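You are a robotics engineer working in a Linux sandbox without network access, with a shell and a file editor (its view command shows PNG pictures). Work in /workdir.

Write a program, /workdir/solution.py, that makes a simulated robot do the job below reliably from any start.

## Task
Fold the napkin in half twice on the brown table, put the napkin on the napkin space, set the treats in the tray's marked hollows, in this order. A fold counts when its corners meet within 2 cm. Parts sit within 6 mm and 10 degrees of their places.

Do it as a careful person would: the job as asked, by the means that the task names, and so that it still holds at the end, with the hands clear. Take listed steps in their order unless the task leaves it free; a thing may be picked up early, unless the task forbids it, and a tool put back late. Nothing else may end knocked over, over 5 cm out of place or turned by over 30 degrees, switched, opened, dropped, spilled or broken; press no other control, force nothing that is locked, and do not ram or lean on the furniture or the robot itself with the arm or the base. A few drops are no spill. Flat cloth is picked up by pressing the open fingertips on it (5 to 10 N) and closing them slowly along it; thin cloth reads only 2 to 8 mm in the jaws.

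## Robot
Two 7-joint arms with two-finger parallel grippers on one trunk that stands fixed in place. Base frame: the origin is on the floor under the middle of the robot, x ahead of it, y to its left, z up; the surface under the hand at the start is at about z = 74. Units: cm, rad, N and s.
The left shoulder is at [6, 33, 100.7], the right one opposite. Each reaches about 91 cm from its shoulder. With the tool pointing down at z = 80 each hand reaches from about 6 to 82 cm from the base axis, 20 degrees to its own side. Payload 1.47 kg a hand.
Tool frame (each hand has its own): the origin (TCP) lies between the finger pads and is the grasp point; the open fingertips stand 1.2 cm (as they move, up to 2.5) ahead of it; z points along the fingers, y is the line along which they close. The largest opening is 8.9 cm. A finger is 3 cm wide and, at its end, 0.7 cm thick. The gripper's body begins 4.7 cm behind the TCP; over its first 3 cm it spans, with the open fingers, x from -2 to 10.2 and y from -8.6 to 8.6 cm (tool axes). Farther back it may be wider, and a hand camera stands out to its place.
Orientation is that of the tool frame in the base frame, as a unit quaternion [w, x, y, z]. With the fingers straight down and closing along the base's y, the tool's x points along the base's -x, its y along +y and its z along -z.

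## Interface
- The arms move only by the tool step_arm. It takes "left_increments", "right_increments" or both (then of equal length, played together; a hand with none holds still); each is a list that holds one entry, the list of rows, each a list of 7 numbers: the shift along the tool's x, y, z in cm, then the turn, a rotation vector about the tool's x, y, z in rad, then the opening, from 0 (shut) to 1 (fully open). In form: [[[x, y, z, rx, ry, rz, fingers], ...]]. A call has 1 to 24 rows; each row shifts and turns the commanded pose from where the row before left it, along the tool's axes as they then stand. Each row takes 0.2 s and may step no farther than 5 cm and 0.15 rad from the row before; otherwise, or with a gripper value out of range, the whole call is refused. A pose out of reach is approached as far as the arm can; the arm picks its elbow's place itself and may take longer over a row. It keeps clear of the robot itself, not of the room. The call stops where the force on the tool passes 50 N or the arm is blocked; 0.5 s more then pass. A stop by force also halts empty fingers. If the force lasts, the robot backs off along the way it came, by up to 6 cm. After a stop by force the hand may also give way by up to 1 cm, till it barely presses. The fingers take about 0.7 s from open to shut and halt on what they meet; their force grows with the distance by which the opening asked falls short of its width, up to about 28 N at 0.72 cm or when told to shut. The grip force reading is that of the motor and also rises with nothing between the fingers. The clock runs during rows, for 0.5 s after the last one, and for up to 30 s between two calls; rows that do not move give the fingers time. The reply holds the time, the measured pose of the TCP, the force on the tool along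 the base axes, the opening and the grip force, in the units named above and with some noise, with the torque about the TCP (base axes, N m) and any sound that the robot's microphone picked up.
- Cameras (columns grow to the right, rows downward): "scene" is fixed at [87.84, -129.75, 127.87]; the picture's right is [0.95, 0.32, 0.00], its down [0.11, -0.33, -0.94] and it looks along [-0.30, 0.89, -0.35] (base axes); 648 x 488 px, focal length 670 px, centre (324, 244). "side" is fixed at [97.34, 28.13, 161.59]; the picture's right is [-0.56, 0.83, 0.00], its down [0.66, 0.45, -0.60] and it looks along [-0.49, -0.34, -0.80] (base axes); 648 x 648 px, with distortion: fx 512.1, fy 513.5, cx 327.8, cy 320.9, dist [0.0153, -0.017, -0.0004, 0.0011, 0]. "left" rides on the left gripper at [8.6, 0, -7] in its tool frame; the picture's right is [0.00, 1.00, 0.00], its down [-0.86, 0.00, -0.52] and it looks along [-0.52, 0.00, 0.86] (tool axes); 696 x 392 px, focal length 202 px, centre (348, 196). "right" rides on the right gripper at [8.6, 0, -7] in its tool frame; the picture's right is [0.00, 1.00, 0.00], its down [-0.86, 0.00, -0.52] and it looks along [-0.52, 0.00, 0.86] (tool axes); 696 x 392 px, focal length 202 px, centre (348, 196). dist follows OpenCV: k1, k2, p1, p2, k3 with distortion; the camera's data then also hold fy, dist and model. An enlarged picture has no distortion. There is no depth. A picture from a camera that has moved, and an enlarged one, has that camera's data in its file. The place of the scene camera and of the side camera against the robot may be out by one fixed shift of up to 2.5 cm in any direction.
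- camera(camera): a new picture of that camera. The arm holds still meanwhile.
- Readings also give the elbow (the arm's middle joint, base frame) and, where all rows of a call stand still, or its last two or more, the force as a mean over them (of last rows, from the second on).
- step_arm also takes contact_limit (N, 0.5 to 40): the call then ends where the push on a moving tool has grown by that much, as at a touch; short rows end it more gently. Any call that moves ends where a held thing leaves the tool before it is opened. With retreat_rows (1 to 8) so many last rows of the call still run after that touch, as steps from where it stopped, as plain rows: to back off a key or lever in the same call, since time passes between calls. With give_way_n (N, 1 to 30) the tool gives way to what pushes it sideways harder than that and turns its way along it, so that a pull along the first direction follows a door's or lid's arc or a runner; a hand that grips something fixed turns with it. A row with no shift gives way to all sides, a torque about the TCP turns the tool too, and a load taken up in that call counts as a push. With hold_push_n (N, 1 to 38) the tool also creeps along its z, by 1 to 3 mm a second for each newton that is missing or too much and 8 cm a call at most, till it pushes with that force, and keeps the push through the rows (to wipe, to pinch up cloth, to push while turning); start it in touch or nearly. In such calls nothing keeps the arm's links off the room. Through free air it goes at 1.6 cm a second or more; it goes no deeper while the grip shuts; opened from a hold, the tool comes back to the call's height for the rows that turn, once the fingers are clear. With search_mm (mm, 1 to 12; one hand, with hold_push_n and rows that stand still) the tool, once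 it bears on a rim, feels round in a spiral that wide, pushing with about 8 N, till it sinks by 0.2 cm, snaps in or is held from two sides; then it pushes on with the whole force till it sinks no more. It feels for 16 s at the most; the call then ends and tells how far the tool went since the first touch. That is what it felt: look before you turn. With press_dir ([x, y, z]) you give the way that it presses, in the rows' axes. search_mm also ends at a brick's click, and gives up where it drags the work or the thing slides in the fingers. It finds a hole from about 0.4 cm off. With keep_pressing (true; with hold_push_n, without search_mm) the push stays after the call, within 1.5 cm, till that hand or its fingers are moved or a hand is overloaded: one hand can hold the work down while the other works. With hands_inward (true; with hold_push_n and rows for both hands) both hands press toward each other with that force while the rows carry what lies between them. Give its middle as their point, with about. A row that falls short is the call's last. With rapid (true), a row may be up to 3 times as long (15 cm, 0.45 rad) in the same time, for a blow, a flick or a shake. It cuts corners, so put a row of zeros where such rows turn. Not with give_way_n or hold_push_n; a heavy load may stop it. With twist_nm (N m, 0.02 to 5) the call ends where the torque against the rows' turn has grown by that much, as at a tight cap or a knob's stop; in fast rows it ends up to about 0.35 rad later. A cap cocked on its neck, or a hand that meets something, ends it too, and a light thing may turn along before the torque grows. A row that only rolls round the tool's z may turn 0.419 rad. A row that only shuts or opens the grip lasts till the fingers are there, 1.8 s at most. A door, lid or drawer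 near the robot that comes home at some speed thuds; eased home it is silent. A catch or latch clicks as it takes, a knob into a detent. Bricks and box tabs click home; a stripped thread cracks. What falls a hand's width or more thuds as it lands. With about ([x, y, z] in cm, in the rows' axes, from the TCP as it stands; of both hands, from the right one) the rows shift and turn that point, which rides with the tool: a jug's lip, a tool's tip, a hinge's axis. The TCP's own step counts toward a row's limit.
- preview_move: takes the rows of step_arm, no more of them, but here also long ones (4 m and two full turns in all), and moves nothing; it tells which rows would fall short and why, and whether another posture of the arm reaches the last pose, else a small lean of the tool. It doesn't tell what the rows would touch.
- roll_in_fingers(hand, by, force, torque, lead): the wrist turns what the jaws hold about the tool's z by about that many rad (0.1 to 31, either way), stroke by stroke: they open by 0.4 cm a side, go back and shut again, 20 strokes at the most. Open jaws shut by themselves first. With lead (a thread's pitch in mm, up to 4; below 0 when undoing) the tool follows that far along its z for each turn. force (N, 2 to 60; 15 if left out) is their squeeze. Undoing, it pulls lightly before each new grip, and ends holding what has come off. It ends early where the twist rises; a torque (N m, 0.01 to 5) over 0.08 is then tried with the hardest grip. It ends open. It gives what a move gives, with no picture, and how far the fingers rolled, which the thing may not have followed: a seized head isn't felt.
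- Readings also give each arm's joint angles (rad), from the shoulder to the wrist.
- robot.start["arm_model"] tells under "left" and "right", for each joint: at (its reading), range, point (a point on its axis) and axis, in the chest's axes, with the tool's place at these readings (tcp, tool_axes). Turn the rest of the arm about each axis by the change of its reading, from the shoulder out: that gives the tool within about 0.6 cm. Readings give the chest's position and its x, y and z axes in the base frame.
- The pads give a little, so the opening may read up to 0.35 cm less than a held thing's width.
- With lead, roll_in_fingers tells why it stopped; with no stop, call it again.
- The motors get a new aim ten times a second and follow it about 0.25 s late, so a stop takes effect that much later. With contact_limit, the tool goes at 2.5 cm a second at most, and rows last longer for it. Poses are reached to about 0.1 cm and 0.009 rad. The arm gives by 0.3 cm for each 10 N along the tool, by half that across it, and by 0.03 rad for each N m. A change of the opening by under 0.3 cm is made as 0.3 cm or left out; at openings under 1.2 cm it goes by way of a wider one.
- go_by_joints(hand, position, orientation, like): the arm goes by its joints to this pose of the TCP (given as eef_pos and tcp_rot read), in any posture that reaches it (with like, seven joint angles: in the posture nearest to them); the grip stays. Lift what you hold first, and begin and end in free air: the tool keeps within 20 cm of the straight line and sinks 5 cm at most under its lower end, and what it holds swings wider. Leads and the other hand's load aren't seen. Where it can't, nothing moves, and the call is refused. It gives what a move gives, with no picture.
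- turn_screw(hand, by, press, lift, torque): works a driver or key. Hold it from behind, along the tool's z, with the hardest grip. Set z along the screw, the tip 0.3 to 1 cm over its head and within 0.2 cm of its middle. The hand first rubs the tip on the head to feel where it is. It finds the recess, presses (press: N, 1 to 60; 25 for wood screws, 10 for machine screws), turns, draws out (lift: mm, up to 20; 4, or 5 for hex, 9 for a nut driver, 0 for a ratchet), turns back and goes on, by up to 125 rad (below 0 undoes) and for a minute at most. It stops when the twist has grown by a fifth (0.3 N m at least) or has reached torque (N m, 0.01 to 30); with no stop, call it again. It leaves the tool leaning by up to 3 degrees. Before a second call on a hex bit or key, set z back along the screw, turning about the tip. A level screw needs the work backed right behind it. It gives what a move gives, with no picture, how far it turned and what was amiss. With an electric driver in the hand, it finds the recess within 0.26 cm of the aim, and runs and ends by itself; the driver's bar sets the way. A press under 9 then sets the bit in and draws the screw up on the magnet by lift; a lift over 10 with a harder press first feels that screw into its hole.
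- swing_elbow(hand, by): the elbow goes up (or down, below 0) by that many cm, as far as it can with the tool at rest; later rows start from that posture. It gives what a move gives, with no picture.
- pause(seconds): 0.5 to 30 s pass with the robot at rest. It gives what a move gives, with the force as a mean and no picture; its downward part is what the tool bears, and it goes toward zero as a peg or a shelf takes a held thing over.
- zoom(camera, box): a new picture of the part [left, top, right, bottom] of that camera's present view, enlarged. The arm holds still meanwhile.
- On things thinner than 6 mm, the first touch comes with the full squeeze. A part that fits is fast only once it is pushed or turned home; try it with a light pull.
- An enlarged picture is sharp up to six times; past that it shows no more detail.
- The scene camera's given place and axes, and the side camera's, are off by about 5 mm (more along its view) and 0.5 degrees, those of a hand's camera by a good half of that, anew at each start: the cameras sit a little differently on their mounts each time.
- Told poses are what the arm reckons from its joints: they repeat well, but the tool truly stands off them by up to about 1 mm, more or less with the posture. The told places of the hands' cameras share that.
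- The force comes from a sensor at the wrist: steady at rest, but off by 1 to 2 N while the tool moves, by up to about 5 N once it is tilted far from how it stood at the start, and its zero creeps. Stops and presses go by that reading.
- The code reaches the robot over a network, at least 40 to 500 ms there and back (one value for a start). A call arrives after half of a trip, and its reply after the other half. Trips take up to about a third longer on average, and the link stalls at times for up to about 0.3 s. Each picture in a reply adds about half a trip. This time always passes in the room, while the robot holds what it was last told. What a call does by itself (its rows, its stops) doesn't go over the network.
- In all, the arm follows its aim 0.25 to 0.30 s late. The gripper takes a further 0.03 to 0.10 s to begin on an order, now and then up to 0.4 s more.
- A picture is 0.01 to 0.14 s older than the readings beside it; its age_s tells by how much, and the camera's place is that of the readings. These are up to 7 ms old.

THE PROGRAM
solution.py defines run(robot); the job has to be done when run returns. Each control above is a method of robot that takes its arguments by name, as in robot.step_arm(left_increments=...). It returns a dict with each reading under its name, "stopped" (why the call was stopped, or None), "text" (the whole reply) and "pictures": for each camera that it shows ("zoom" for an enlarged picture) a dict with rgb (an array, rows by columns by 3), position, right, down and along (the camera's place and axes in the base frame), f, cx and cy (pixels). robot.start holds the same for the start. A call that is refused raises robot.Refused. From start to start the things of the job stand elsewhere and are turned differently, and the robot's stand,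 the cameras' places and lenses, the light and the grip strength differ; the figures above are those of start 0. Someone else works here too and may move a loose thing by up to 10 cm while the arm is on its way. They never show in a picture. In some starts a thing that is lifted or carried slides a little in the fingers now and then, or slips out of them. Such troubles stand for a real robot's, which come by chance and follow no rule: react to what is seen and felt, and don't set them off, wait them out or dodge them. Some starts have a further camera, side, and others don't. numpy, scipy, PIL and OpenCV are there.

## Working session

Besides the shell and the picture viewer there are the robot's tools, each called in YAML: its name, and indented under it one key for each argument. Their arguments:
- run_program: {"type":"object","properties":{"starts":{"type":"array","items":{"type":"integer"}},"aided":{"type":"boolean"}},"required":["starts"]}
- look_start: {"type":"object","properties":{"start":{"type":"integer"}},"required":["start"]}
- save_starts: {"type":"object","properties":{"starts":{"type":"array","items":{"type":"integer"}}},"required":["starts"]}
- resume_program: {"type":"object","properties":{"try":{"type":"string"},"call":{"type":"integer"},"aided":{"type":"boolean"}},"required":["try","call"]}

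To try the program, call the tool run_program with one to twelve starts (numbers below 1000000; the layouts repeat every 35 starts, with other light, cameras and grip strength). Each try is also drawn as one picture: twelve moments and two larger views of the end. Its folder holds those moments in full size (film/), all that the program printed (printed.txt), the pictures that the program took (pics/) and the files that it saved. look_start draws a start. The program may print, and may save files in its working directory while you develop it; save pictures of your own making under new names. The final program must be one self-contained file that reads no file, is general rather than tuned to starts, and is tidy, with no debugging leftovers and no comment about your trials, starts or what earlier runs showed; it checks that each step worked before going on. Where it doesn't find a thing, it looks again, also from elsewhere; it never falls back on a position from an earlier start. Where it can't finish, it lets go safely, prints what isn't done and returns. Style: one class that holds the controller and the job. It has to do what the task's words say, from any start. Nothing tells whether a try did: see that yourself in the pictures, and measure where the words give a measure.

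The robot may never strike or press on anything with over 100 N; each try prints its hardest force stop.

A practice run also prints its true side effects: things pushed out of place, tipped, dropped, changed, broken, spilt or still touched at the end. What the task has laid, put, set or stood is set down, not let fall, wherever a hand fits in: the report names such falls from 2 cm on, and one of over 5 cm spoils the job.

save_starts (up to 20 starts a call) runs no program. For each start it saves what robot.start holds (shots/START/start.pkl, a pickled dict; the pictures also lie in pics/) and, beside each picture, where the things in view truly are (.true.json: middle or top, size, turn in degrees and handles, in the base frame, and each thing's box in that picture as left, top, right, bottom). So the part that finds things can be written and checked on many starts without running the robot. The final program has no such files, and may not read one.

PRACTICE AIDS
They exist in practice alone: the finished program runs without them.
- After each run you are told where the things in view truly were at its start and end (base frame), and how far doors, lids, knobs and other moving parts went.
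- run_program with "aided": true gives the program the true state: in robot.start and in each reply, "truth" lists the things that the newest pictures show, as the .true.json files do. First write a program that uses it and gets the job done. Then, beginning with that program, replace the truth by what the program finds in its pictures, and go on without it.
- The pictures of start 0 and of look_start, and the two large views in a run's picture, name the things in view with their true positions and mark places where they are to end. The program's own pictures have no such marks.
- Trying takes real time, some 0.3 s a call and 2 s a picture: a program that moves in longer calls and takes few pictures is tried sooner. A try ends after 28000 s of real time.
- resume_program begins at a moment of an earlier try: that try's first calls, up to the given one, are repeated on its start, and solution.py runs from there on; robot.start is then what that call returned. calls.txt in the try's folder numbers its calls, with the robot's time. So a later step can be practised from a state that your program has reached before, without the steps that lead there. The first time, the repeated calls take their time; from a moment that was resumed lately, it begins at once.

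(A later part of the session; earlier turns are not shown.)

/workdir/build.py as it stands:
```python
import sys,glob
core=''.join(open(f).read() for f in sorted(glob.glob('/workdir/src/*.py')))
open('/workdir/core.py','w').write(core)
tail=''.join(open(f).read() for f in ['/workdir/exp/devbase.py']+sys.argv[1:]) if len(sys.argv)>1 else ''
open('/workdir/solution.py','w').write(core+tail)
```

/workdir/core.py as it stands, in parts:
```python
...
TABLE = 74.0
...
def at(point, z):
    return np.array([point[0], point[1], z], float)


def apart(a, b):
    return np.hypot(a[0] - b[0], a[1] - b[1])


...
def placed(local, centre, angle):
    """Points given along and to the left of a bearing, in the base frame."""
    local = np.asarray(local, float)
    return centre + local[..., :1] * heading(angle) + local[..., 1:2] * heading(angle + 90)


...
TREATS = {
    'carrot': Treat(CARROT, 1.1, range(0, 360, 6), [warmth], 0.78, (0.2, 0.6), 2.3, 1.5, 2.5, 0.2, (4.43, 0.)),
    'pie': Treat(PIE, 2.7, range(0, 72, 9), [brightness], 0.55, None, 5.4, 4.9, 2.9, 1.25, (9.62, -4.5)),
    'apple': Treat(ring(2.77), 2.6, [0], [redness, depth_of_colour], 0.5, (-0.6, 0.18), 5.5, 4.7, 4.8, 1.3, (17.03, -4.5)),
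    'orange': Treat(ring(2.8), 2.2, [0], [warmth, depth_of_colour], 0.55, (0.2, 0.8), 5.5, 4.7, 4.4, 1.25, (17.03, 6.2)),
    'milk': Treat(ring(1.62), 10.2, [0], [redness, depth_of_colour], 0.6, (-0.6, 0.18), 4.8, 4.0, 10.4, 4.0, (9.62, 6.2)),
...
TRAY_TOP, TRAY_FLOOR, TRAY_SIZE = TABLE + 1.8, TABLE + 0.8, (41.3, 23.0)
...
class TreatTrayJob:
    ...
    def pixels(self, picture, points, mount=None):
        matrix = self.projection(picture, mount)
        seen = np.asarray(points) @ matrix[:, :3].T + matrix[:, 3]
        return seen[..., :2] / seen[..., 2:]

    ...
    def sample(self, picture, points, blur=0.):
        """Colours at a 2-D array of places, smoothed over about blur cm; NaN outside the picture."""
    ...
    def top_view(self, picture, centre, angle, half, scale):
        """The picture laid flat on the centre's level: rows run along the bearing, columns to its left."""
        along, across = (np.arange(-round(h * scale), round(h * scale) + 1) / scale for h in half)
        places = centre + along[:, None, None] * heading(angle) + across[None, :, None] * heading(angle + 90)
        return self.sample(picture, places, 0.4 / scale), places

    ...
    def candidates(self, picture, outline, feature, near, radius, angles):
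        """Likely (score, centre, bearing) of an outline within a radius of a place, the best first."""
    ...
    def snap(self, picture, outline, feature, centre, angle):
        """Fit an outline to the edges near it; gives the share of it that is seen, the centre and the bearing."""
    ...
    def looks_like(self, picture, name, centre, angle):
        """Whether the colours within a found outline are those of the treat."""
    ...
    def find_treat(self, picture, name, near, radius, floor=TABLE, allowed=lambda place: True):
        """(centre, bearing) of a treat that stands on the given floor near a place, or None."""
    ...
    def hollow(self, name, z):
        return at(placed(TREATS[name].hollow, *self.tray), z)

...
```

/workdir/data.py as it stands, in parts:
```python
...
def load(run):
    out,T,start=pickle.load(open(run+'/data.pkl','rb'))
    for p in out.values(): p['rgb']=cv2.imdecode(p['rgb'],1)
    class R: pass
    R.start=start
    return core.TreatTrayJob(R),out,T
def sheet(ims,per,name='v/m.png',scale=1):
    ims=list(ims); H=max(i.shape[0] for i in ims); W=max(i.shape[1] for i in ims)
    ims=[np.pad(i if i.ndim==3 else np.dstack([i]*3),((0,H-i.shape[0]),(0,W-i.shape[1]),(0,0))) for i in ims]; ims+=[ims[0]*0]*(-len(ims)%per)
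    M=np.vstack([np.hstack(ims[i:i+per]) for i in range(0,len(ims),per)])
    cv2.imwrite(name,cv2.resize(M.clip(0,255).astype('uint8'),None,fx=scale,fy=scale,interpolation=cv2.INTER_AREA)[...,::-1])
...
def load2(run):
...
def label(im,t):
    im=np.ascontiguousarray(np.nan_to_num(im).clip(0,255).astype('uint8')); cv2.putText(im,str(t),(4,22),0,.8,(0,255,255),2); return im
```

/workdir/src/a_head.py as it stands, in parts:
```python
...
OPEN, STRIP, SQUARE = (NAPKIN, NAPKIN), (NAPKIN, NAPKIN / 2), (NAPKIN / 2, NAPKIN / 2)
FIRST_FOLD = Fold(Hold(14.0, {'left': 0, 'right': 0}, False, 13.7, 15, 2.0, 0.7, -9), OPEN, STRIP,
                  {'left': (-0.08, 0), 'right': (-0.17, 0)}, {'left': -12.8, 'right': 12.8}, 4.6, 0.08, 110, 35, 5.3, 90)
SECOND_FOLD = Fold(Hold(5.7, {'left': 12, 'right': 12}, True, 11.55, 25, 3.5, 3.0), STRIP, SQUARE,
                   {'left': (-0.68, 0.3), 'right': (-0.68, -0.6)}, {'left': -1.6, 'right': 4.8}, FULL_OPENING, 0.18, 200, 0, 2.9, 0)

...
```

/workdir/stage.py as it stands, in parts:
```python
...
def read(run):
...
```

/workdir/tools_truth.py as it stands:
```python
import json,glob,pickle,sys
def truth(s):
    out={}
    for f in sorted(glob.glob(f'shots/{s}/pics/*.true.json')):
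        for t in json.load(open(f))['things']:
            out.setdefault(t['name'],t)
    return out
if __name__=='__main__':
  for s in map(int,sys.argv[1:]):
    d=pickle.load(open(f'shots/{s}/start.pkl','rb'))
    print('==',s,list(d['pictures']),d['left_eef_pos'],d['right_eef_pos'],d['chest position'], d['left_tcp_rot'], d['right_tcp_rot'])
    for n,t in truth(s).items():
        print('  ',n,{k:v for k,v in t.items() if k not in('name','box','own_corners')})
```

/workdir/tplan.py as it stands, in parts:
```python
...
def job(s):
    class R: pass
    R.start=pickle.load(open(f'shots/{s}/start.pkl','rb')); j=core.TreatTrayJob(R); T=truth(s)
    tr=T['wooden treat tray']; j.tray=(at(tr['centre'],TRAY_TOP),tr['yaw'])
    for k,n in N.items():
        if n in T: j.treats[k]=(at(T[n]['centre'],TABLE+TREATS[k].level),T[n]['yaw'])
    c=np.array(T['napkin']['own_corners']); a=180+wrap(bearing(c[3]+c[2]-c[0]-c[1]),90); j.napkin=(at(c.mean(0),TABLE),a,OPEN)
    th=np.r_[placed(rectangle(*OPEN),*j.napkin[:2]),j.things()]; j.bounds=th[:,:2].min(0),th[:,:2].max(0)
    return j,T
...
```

```bash
cd /workdir && python - <<'E'
import glob,re,numpy as np
np.set_printoptions(precision=1,suppress=True,linewidth=200,floatmode='fixed')
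R={}
for p in '031 034 035 036 037 038 039 041 042 044'.split():
  for r in glob.glob(f'runs/{p}_*'):
    try: t=open(r+'/log.txt').read()
    except: continue
    m=re.findall(r'CLOTH strip gap ([\d.]+) along \[(.*?)\] across \[(.*?)\]',t); q=re.findall(r'CLOTH square gap ([\d.]+)',t)
    if not m: continue
    m=m[0]; al,ac=np.array(m[1].split(),float),np.array(m[2].split(),float)
    R.setdefault(int(r.split('start')[1])%35,[]).append('%s[%.1f %.1f %.1f %.1f]%s'%(p[1:],al[0]-al[3],al[1]-al[2],ac[0]-ac[3],ac[1]-ac[2],q[0][:3] if q else ''))
for k in sorted(R): print(k,*R[k])
E
for r in 850 885; do cat runs/044_start$r/calls.txt | head -16 | cut -c1-200; done
```

```text
0 34[-0.5 -0.7 -0.4 0.3]1.4 35[-0.3 -0.5 0.2 0.0]1.0 37[-0.2 -0.4 0.1 0.1]0.9 37[-0.7 -0.6 0.0 0.2]2.0 38[-0.4 -0.2 0.3 0.0]0.7 38[-0.7 -0.5 0.1 0.2]1.2 38[-0.4 -0.4 0.2 0.2]1.1 39[-0.6 -0.4 0.1 0.4]1.2 39[-0.3 -0.5 0.0 0.2]0.6 41[-0.4 -0.3 0.0 0.0]0.7 41[-0.6 -0.6 0.0 0.2]1.7 42[-0.6 -0.4 0.2 0.2]0.9 42[-0.3 -0.5 0.1 0.1]0.8
1 31[-0.3 -0.5 -0.1 -0.5]2.0 34[-0.7 -0.3 -0.1 -0.3]1.2 35[-0.2 -0.3 -0.1 0.0]0.9 44[0.1 0.1 -0.3 0.0]1.7 44[-0.1 0.0 -0.6 -0.1]2.0
2 31[-0.4 -0.5 -0.6 0.2]1.7 44[0.1 0.3 -0.3 -0.2]0.9
3 34[-0.6 -0.5 -0.1 0.1]1.0 35[-0.3 -0.4 0.1 0.1]1.1 44[0.0 0.3 -0.4 0.0]1.5
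4 34[-0.4 -0.5 0.3 0.3]0.9 35[-0.6 -0.3 -0.2 0.3]1.3 38[-0.3 -0.3 0.2 0.3]2.4 38[-0.1 -0.5 0.1 -0.1]0.5 38[-0.2 -0.4 0.0 0.3]1.6 39[-0.3 -0.5 0.0 0.3]0.8 39[-0.5 -0.4 0.0 0.2]1.0 41[-0.4 -0.5 0.0 0.1]1.2 41[0.0 -0.6 -0.4 0.2]0.7 42[-0.2 -0.2 0.3 0.1]0.6 42[-0.6 -0.5 -0.2 0.1]0.9
5 31[-0.2 -0.2 -0.4 -0.9]1.9 34[-0.1 -0.6 0.1 0.0]2.3 35[-0.6 -0.5 -0.1 0.2]1.4 37[-0.5 -0.4 0.0 0.3]1.2 37[-0.3 -0.3 0.0 0.2]0.5 39[-0.4 -0.4 -0.2 0.0]1.4 39[-0.1 -0.3 0.1 -0.2]1.1
6 34[-0.3 -0.4 -0.1 0.1]0.9 35[-0.5 -0.3 0.0 0.2]1.8 35[-0.5 -0.5 0.0 0.2]0.9 37[-0.3 -0.5 0.1 -0.1]1.1 44[0.0 0.2 -0.3 0.1]1.3 44[0.1 0.2 -0.3 0.1]1.3
7 37[-0.3 -0.5 0.3 0.3]2.0 38[-0.4 -0.4 0.1 0.2]0.7 38[-0.5 -0.6 -0.1 0.4]0.9 38[-0.4 -0.5 -0.2 -0.1]2.5 39[-0.5 -0.7 -0.2 0.1]1.2 39[-0.3 -0.4 0.2 0.0]1.3 41[-0.4 -0.5 -0.1 0.4]0.7 41[-0.4 -0.4 0.1 0.1]1.0 42[-0.1 0.0 0.2 -0.6]1.4 42[-0.5 -0.4 0.2 0.1]0.9
8 31[-0.2 -0.3 0.1 -0.3]2.0 34[-0.4 -0.4 0.1 0.1]2.5 35[-0.5 -0.2 -0.1 0.1]0.8 37[-0.8 -0.5 -0.3 0.2]1.8
9 34[-0.2 -0.4 -0.1 0.0]1.0 35[-0.2 -0.5 0.0 0.2]1.0 38[-0.6 -0.2 0.1 0.1]3.6 38[-0.3 -0.5 -0.1 0.3]0.7 38[-0.2 -0.4 0.1 0.1]1.9 41[-0.2 -0.3 0.1 0.1]0.6 41[-0.4 -0.4 0.0 0.2]0.5 42[-0.7 -0.5 -0.1 0.1]0.8 42[-0.3 -0.4 0.1 0.1]1.0
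10 31[-0.2 0.2 0.1 0.0]1.3 37[-0.4 -0.3 -0.2 0.1]0.7 44[0.2 0.6 -0.3 0.2]1.9 44[-0.9 0.5 -0.8 0.3]1.6
11 31[-0.1 -1.0 0.3 0.1]0.9 37[-0.4 -0.3 -0.1 0.0]1.2 44[0.2 0.4 -0.2 0.0]0.5
12 31[0.0 -0.2 0.4 -1.5]2.1 34[-0.3 -0.3 0.1 0.1]1.2 35[-0.4 0.0 -0.1 0.5]1.4
13 34[-0.4 -0.6 -0.1 0.2]1.7 35[-0.4 -0.4 0.2 0.2]0.9 44[0.1 -0.2 -0.5 0.2]0.9
14 34[-0.3 -0.4 0.3 0.3]1.6 37[-0.1 -0.4 0.2 0.2]1.1
15 44[-0.1 0.0 -0.6 0.4]1.4
16 37[-0.5 -0.6 -0.4 0.4]1.3
17 39[-0.1 -0.4 0.2 -0.1]1.0 39[-0.2 -0.5 -0.1 -0.1]1.3 41[-0.2 -0.3 0.2 0.3]1.9 41[-0.4 -0.3 0.0 0.2]0.5 42[-0.5 -0.4 0.1 0.2]0.9 42[-0.1 -0.3 0.2 -0.3]0.7
18 31[-0.7 -0.3 -0.1 0.1]1.1 34[-0.5 -0.6 -0.2 0.1]1.2 35[-0.7 -0.4 0.0 0.1]0.5 44[0.3 0.0 -0.4 -0.2]0.7
19 37[-0.5 -0.3 0.0 0.3]1.0 39[-0.2 -0.2 0.2 0.1]1.0 39[-0.3 -0.8 -0.3 0.3]1.2 41[-0.6 -0.4 0.3 0.2]1.7 41[-0.5 -0.3 0.1 0.0]0.7 42[-0.7 -0.3 -0.1 0.3]0.8 42[-0.3 -0.4 0.2 0.1]1.3
1 3.9 s go_by_joints
2 4.9 s step_arm
3 8.5 s go_by_joints
4 9.5 s step_arm
5 14.0 s go_by_joints
6 15.2 s step_arm
7 18.3 s go_by_joints
8 20.3 s step_arm
9 21.9 s step_arm
10 26.1 s step_arm
11 31.6 s step_arm
12 32.4 s step_arm
13 37.0 s step_arm
14 40.0 s step_arm
15 40.1 s zoom
16 43.1 s step_arm
1 3.9 s go_by_joints
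2 5.2 s step_arm
3 8.7 s go_by_joints
4 9.9 s step_arm
5 14.5 s go_by_joints
6 15.8 s step_arm
7 18.3 s go_by_joints
8 19.6 s step_arm
9 21.2 s step_arm
10 31.1 s step_arm
11 36.6 s step_arm
12 37.9 s step_arm
13 42.3 s step_arm
14 45.5 s step_arm
15 45.7 s zoom
16 48.6 s step_arm
```

```bash
cd /workdir && sed -i "s/False, 13.7, 15, 2.0, 0.7, -9)/False, 13.7, 15, 2.0, 0.7, -5.5)/; s/{'left': (-0.68, 0.3), 'right': (-0.68, -0.6)}/{'left': (-0.56, 0.3), 'right': (-0.56, -0.6)}/" src/a_head.py && python build.py && cat t6.py; cat runs/040_start422/printed.txt; ls runs/040_start422/pics | wc -l; python - <<'E'
from data import *
j,P,T=load2('runs/040_start422')
P=[p for p in P if p['rgb'].shape[:2]==(392,696)]
print([p['n'] for p in P])
sheet([label(p['rgb'],p['n']) for p in P[-36::3]],3,scale=.9)
E
```

```text
import data,core,numpy as np,glob,re
from core import *
from tools_truth import truth
np.set_printoptions(precision=2,suppress=True,linewidth=200)
N=dict(milk='small milk bottle',pie='mince pie',orange='small orange',apple='small apple',carrot='carrot')
for r in sorted(glob.glob('runs/023_*')):
    s=int(r.split('start')[1]); j,P=data.pics(r); T=truth(s%35); ks=sorted(P)
    j.find_tray(P[24],(50,-25),32)
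    c=np.array(T['napkin']['own_corners']); j.spread=(c.mean(0),bearing(c[3]-c[0]))
    out=[]
    for n in (24,26,28,30):
        f=j.note_treats(P[n],(66,-20))
        out.append(''.join((k[0] if apart(j.treats[k][0],T[N[k]]['centre'])<.8 else k[0].upper()+'!') for k in sorted(f)))
    ins=[int(l.split('|')[0]) for l in open(r+'/log.txt') if ' sits ' in l]
    res=[]
    for n in sorted(set(ins))[-2:]:
        j.seated=set(TREATS); j.find_tray(P[n],j.tray[0],14)
        x=''
        for k in TREATS:
            f=j.find_treat(P[n],k,j.hollow(k,0),3,TRAY_FLOOR); x+=' %s %s'%(k[0],'-' if not f else '%.2f'%apart(f[0],j.hollow(k,0)))
        res.append(x)
    print(s,out,res)
The orange: I cannot find it.
The orange: I cannot find it.
The orange: I cannot find it.
The carrot: I cannot find it.
The carrot: I cannot find it.
I cannot seat the carrot, the orange. Not done: set the treats in their hollows.
212
[5, 7, 10, 12, 15, 20, 23, 25, 28, 30, 33, 35, 41, 43, 60, 67, 68, 83, 86, 88, 103, 106, 108, 110, 114, 119, 127, 129, 131, 133, 136, 139, 144, 152, 154, 156, 158, 160, 164, 168, 176, 179, 181, 183, 185, 187, 189, 192, 194, 196, 198, 200, 203, 205, 207, 209, 212, 217, 224, 227, 229, 231, 233, 235, 237, 239, 242, 244, 246, 248, 250, 252, 254, 257, 259, 261, 263, 265, 267, 269, 272, 274, 276, 278, 280, 283, 286, 289, 291, 293, 295, 297, 299, 301, 304, 307, 310, 312, 314, 316, 318, 320]
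```

View /workdir/v/m.png

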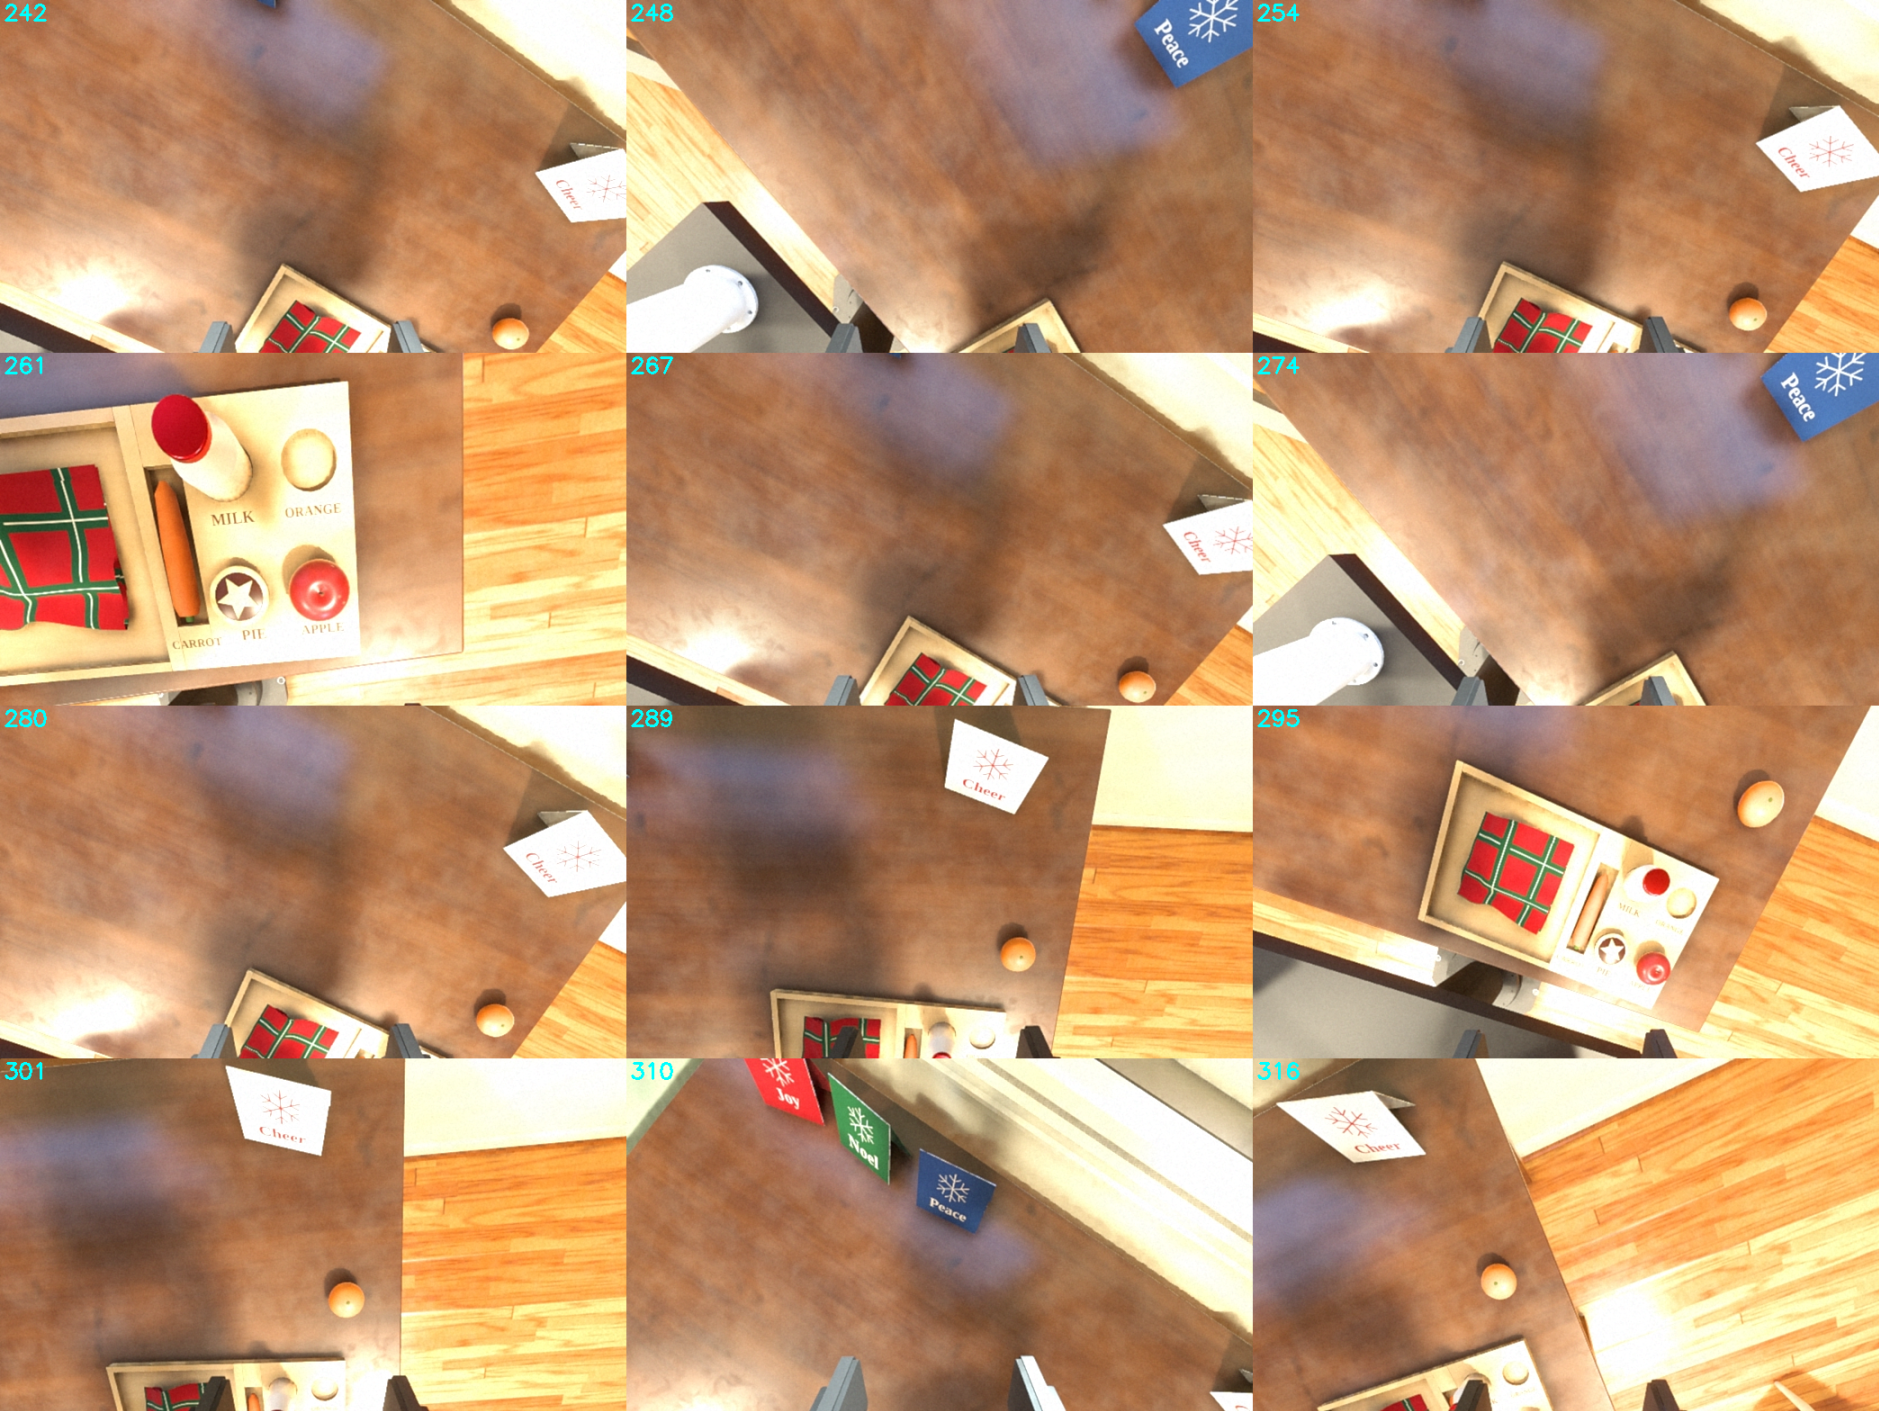

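```bash
cd /workdir && ls runs/040_start422 runs/040_start422/film | head -30; ls -d runs/0{20,21,22,23,24,31,40}_* | tr '\n' ' '; cat runs/040_start422/pics/295_zoom.json; sed -n '100,135p' runs/040_start422/calls.txt | tr '\n' ';'
```

```text
runs/040_start422:
calls.txt
film
film.png
pics
printed.txt
solution.py

runs/040_start422/film:
00_0s.png
01_28s.png
02_56s.png
03_85s.png
04_108s.png
05_142s.png
06_180s.png
07_228s.png
08_289s.png
09_362s.png
10_452s.png
11_538s.png
runs/020_start0 runs/020_start12 runs/021_start0 runs/021_start105 runs/021_start140 runs/021_start175 runs/021_start35 runs/021_start70 runs/022_start12 runs/023_start1 runs/023_start10 runs/023_start11 runs/023_start2 runs/023_start3 runs/023_start4 runs/023_start5 runs/023_start6 runs/023_start7 runs/023_start8 runs/024_start114 runs/024_start149 runs/024_start184 runs/024_start219 runs/024_start254 runs/024_start289 runs/024_start324 runs/024_start359 runs/024_start394 runs/024_start44 runs/024_start79 runs/024_start9 runs/031_start71 runs/031_start72 runs/031_start75 runs/031_start78 runs/031_start80 runs/031_start81 runs/031_start82 runs/031_start88 runs/040_start421 runs/040_start422 runs/040_start423 runs/040_start426 runs/040_start428 runs/040_start429 runs/040_start430 runs/040_start432 runs/040_start433 runs/040_start435 runs/040_start436 runs/040_start438 {"position": [40.52, -21.09, 121.96], "right": [0.328, -0.9447, 0.0018], "down": [-0.903, -0.313, 0.2942], "along": [-0.2774, -0.0981, -0.9557], "f": 318.9, "cx": 348.0, "cy": 309.8, "age_s": 0.035}100 217.2 s zoom;101 219.3 s go_by_joints;102 219.6 s zoom;103 222.6 s go_by_joints;104 222.8 s zoom;105 225.3 s go_by_joints;106 225.6 s zoom;107 227.7 s go_by_joints;108 227.9 s zoom;109 230.2 s go_by_joints;110 231.8 s step_arm;111 232.1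 s zoom;112 235.0 s step_arm;113 237.8 s step_arm;114 242.9 s step_arm;115 243.1 s zoom;116 244.8 s step_arm;117 249.3 s step_arm;118 251.3 s step_arm;119 253.4 s step_arm;120 254.7 s step_arm;121 258.1 s go_by_joints;122 258.4 s zoom;123 260.5 s go_by_joints;124 260.7 s zoom;125 263.0 s go_by_joints;126 263.2 s zoom;127 266.6 s go_by_joints;128 266.8 s zoom;129 270.5 s go_by_joints;130 270.8 s zoom;131 273.0 s go_by_joints;132 275.4 s step_arm;133 275.7 s zoom;134 279.2 s step_arm;135 282.0 s step_arm;
```

```bash
cd /workdir && cat > t7.py <<'E'
"""treat detection over all stored right-hand pictures; misses between detections are shown"""
import data,core,numpy as np,glob,re,sys,pickle,cv2,os
from core import *
from tools_truth import truth
from multiprocessing import Pool
N=dict(milk='small milk bottle',pie='mince pie',orange='small orange',apple='small apple',carrot='carrot')
def one(r):
    s=int(r.split('start')[1]); j,P,T=data.load2(r); P=[dict(p,hand='right') for p in P if p['rgb'].shape[:2]==(392,696)]
    j.tray=at(T['wooden treat tray']['centre'],TRAY_TOP),T['wooden treat tray']['yaw']; out=[]
    for k in TREATS:
        if N[k] not in T: continue
        for where,c,fl in ('table',at(T[N[k]]['centre'],TABLE+TREATS[k].level),TABLE),('tray',j.hollow(k,TRAY_FLOOR+TREATS[k].level),TRAY_FLOOR):
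            seq=[]
            for p in P:
                u=j.pixels(p,placed(TREATS[k].outline[:,:2]*1.1,c,T[N[k]]['yaw'] if where=='table' else j.tray[1]+90)); v=c-p['position']; d=np.linalg.norm(v)
                if v@p['along']<=0 or d>62 or d<24 or u.min()<0 or u[:,0].max()>695 or u[:,1].max()>391 or -v[2]/d<.78: continue
                y=(u[:,1].max()-p['cy'])/p['f']
                if y>.2: continue
                f=j.find_treat(p,k,c,3,fl); ok=bool(f) and apart(f[0],c)<1.5
                crop=np.nan_to_num(j.top_view(p,c,180,(7,7),7)[0]).astype('uint8')
                seq.append((ok,p['n'],crop,f and f[0]-c))
            oks=[i for i,x in enumerate(seq) if x[0]]
            for i,x in enumerate(seq):
                present=(i<=oks[-1] if where=='table' else i>=oks[0]) if oks else where=='table'
                out.append((r[5:8]+'_%d'%s,k,where,present,*x))
    return out
if __name__=='__main__':
    runs=[r for p in sys.argv[1:] for r in sorted(glob.glob(f'runs/{p}*'))]
    R=sum(Pool(2).map(one,runs),[]); pickle.dump(R,open('/tmp/t7.pkl','wb'))
    for k in TREATS: print(k,[(w,sum(x[4] for x in R if x[1:4]==(k,w,True)),sum(1 for x in R if x[1:4]==(k,w,True))) for w in('table','tray')])
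    ims=[]
    for x in R:
        if x[3] and not x[4]:
            im=x[6].copy(); cv2.putText(im,'%s %s %d'%(x[0][4:],x[1][0],x[5]),(1,10),0,.38,(0,255,255),1); ims.append(im)
    print(len(ims)); data.sheet(ims[:180],18)
E
time python t7.py 040 031 023
```

```text
carrot [('table', np.int64(176), 187), ('tray', np.int64(164), 179)]
pie [('table', np.int64(242), 242), ('tray', np.int64(135), 141)]
apple [('table', np.int64(169), 203), ('tray', np.int64(118), 125)]
orange [('table', np.int64(240), 313), ('tray', np.int64(91), 91)]
milk [('table', np.int64(251), 252), ('tray', np.int64(45), 46)]
148
real	1m12.217s
user	1m54.544s
sys	0m15.810s
```

View /workdir/v/m.png

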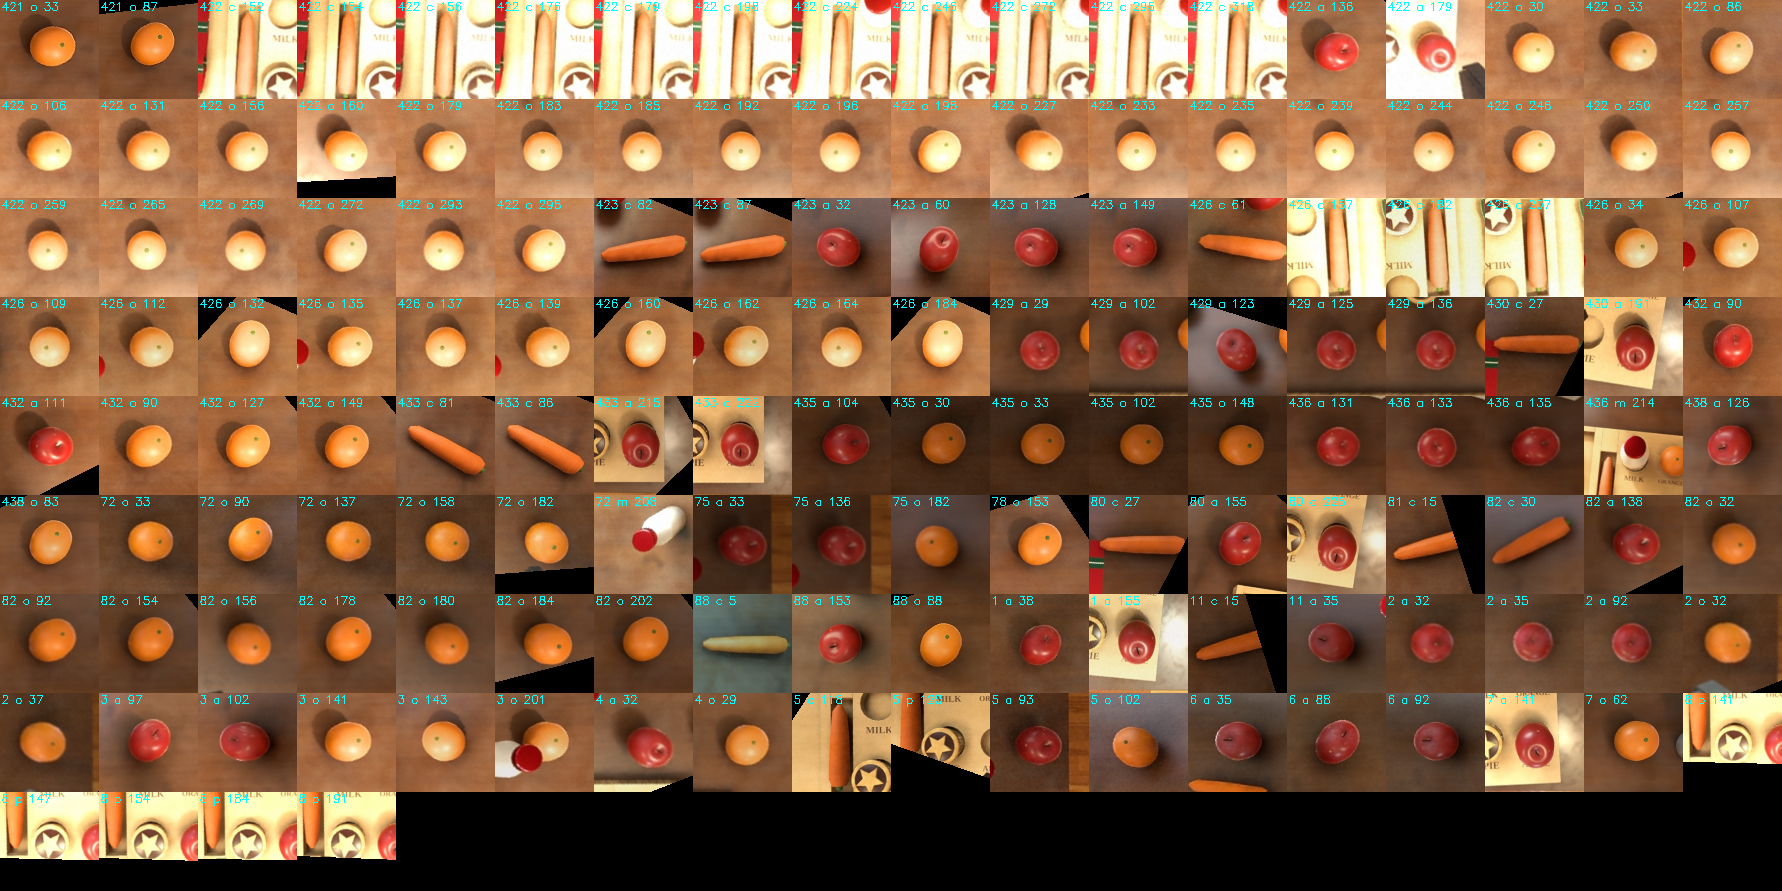

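```bash
cd /workdir && cat > t8.py <<'E'
import data,core,numpy as np,pickle,sys
from core import *
from t7 import N
np.set_printoptions(precision=2,suppress=True,linewidth=200)
R=[x for x in pickle.load(open('/tmp/t7.pkl','rb')) if x[3] and not x[4]]; cache={}; seen={}
for tag,k,where,_,_,n,_,_ in R:
    seen[tag,k,where]=seen.get((tag,k,where),0)+1
    if seen[tag,k,where]>int(sys.argv[1]): continue
    r='runs/%s_start%s'%tuple(tag.split('_'))
    if r not in cache: cache={r:data.load2(r)}
    j,P,T=cache[r]; p=dict([q for q in P if q['n']==n][0],hand='right'); j.tray=at(T['wooden treat tray']['centre'],TRAY_TOP),T['wooden treat tray']['yaw']; t=TREATS[k]
    c=at(T[N[k]]['centre'],TABLE+t.level) if where=='table' else j.hollow(k,TRAY_FLOOR+t.level); v=c-p['position']; o=''
    for f in t.features:
        cs=[x for x in j.candidates(p,t.outline,f,c,3,t.turns) if apart(x[1],c)<1.5][:1]
        o+=' | '+('%.2f %s %.2f'%(cs[0][0],'ok' if j.looks_like(p,k,*cs[0][1:]) else 'COL',j.snap(p,j.outline(p,k,cs[0][1]) if hasattr(j,'outline') else t.outline,f,*cs[0][1:])[0]) if cs else '-')
    rgb=np.nanmedian(j.sample(p,placed(.55*t.outline[None,:,:2],c,T[N[k]]['yaw'] if where=='table' else j.tray[1]+90))[0],0)
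    print(tag[4:],k[0],where[:2],n,'%.0f°'%np.degrees(np.arccos(-v[2]/np.linalg.norm(v))),rgb.round().astype(int),o)
E
python t8.py 2
```

```text
421 o ta 33 33° [253 138  42]  | 0.95 ok 0.00 | 0.89 ok 0.00
421 o ta 87 33° [245 131  41]  | 0.95 ok 0.00 | 0.91 ok 0.00
422 c tr 152 9° [254 181 120]  | 0.83 ok 0.62
422 c tr 154 0° [255 180 107]  | 0.80 ok 0.00
422 a ta 136 31° [236  75  67]  | 0.87 ok 0.50 | 0.97 ok 0.56
422 a tr 179 27° [244  92  74]  | 0.83 ok 0.61 | 0.96 ok 0.56
422 o ta 30 21° [255 216 140]  | 0.38 COL 0.83 | -
422 o ta 33 38° [247 166  86]  | 0.59 ok 0.64 | 0.53 COL 0.44
423 c ta 82 37° [138  90  35]  | 0.97 ok 0.00
423 c ta 87 37° [144  93  37]  | 0.97 ok 0.00
423 a ta 32 28° [165  60  50]  | 0.79 ok 0.58 | 0.91 ok 0.61
423 a ta 60 35° [176  59  48]  | 0.73 ok 0.44 | 0.81 ok 0.31
426 c ta 61 35° [110  67  36]  | 0.94 ok 0.00
426 c tr 157 9° [255 211 150]  | 0.68 COL 0.77
426 c tr 182 9° [240 188 133]  | 0.77 ok 0.00
426 o ta 34 24° [231 170  96]  | 0.44 ok 0.72 | -
426 o ta 107 31° [246 188 113]  | 0.37 ok 0.00 | -
429 a ta 29 10° [166  52  44]  | 0.89 ok 0.00 | 0.99 ok 0.00
429 a ta 102 12° [158  52  45]  | 0.87 ok 0.00 | 0.97 ok 0.00
430 c ta 27 21° [81 52 26]  | -
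430 a tr 191 31° [162  50  42]  | 0.80 ok 0.56 | 0.89 ok 0.58
432 a ta 90 29° [224  65  52]  | 0.90 ok 0.50 | 0.98 ok 0.64
432 a ta 111 30° [205  64  51]  | 0.79 ok 0.53 | 0.92 ok 0.47
432 o ta 90 39° [255 175  80]  | 0.78 ok 0.00 | 0.35 ok 0.56
432 o ta 127 37° [254 181  85]  | 0.78 ok 0.00 | -
433 c ta 81 38° [118  77  49]  | 0.97 ok 0.00
433 c ta 86 38° [120  78  51]  | 0.97 ok 0.00
433 a tr 215 32° [140  41  31]  | 0.86 ok 0.47 | 0.95 ok 0.44
433 a tr 222 29° [155  49  40]  | 0.91 ok 0.58 | 0.98 ok 0.53
435 a ta 104 32° [135  34  26]  | 0.77 ok 0.00 | 0.90 ok 0.00
435 o ta 30 29° [165  82  23]  | 0.97 ok 0.00 | 0.96 ok 0.00
435 o ta 33 27° [170  84  22]  | 0.97 ok 0.00 | 0.96 ok 0.00
436 a ta 131 25° [162  47  38]  | 0.85 ok 0.64 | 0.97 ok 0.64
436 a ta 133 7° [154  48  38]  | 0.87 ok 0.00 | 0.98 ok 0.00
436 m tr 214 14° [131   8   9]  | 0.96 COL 1.00 | 0.99 COL 1.00
438 a ta 126 28° [162  60  54]  | 0.76 ok 0.53 | 0.90 ok 0.56
438 o ta 83 35° [234 146  70]  | 0.89 ok 0.00 | 0.69 ok 0.00
72 o ta 33 31° [239 134  41]  | 0.96 ok 0.00 | 0.93 ok 0.64
72 o ta 90 35° [252 138  41]  | 0.94 ok 0.00 | 0.90 ok 0.00
72 m ta 208 34° [185  22  26]  | 0.94 ok 0.61 | 0.98 ok 0.61
75 a ta 33 36° [105  32  25]  | 0.74 ok 0.42 | 0.91 ok 0.39
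75 a ta 136 36° [114  39  32]  | 0.71 ok 0.39 | 0.87 ok 0.28
75 o ta 182 24° [168  87  29]  | 0.98 ok 0.00 | 0.97 ok 0.00
78 o ta 153 34° [253 149  60]  | 0.95 ok 0.00 | 0.84 ok 0.00
80 c ta 27 20° [84 55 32]  | 0.87 ok 0.00
80 a ta 155 31° [175  53  44]  | 0.79 ok 0.58 | 0.94 ok 0.58
80 a tr 225 31° [156  49  47]  | 0.84 ok 0.61 | 0.95 ok 0.64
81 c ta 15 28° [85 54 31]  | 0.65 ok 1.00
82 c ta 30 27° [92 66 34]  | 0.97 ok 0.00
82 a ta 138 30° [144  51  47]  | 0.72 ok 0.00 | 0.85 ok 0.00
82 o ta 32 24° [214 111  36]  | 0.97 ok 0.00 | 0.96 ok 0.00
82 o ta 92 38° [224 115  38]  | 0.94 ok 0.00 | 0.90 ok 0.00
88 c ta 5 21° [80 88 78]  | 0.97 COL 0.92
88 a ta 153 28° [173  61  47]  | 0.88 ok 0.56 | 0.98 ok 0.58
88 o ta 88 35° [233 139  56]  | 0.96 ok 0.00 | 0.91 ok 0.00
1 a ta 38 28° [159  49  41]  | 0.89 ok 0.58 | 0.98 ok 0.61
1 a tr 155 33° [170  56  49]  | 0.89 ok 0.53 | 0.98 ok 0.47
11 c ta 15 28° [59 37 20]  | 0.66 ok 1.00
11 a ta 35 31° [108  35  31]  | 0.80 ok 0.56 | 0.94 ok 0.44
2 a ta 32 23° [162  49  44]  | 0.86 ok 0.61 | 0.97 ok 0.64
2 a ta 35 7° [155  61  56]  | 0.83 ok 0.00 | 0.95 ok 0.00
2 o ta 32 36° [226 127  41]  | 0.96 ok 0.00 | 0.89 ok 0.00
2 o ta 37 36° [218 123  46]  | 0.95 ok 0.00 | 0.88 ok 0.00
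3 a ta 97 30° [184  60  51]  | 0.84 ok 0.50 | 0.96 ok 0.47
3 a ta 102 39° [154  54  48]  | 0.58 ok 0.44 | 0.78 ok 0.47
3 o ta 141 36° [254 170  88]  | 0.74 ok 0.00 | 0.49 ok 0.53
3 o ta 143 27° [241 168  92]  | 0.83 ok 0.00 | 0.30 ok 0.00
4 a ta 32 33° [166  47  39]  | 0.70 ok 0.58 | 0.84 ok 0.42
4 o ta 29 25° [228 138  54]  | 0.96 ok 0.00 | 0.77 ok 0.00
5 c tr 118 36° [155  67  21]  | 0.92 ok 0.00
5 p tr 120 35° [236 182  99]  | 0.47 ok 0.98
5 a ta 93 34° [128  43  37]  | 0.79 ok 0.39 | 0.90 ok 0.42
5 o ta 102 38° [179  94  35]  | 0.94 ok 0.00 | 0.87 ok 0.39
6 a ta 35 34° [125  55  49]  | 0.76 ok 0.50 | 0.93 ok 0.44
6 a ta 88 37° [148  60  56]  | 0.70 ok 0.42 | 0.75 ok 0.31
7 a tr 141 32° [180  65  57]  | 0.78 ok 0.61 | 0.84 ok 0.53
7 o ta 62 31° [230 127  46]  | 0.96 ok 0.00 | 0.94 ok 0.00
8 p tr 141 25° [254 253 181]  | 0.55 ok 0.92
8 p tr 147 26° [254 254 196]  | 0.49 ok 0.98
```

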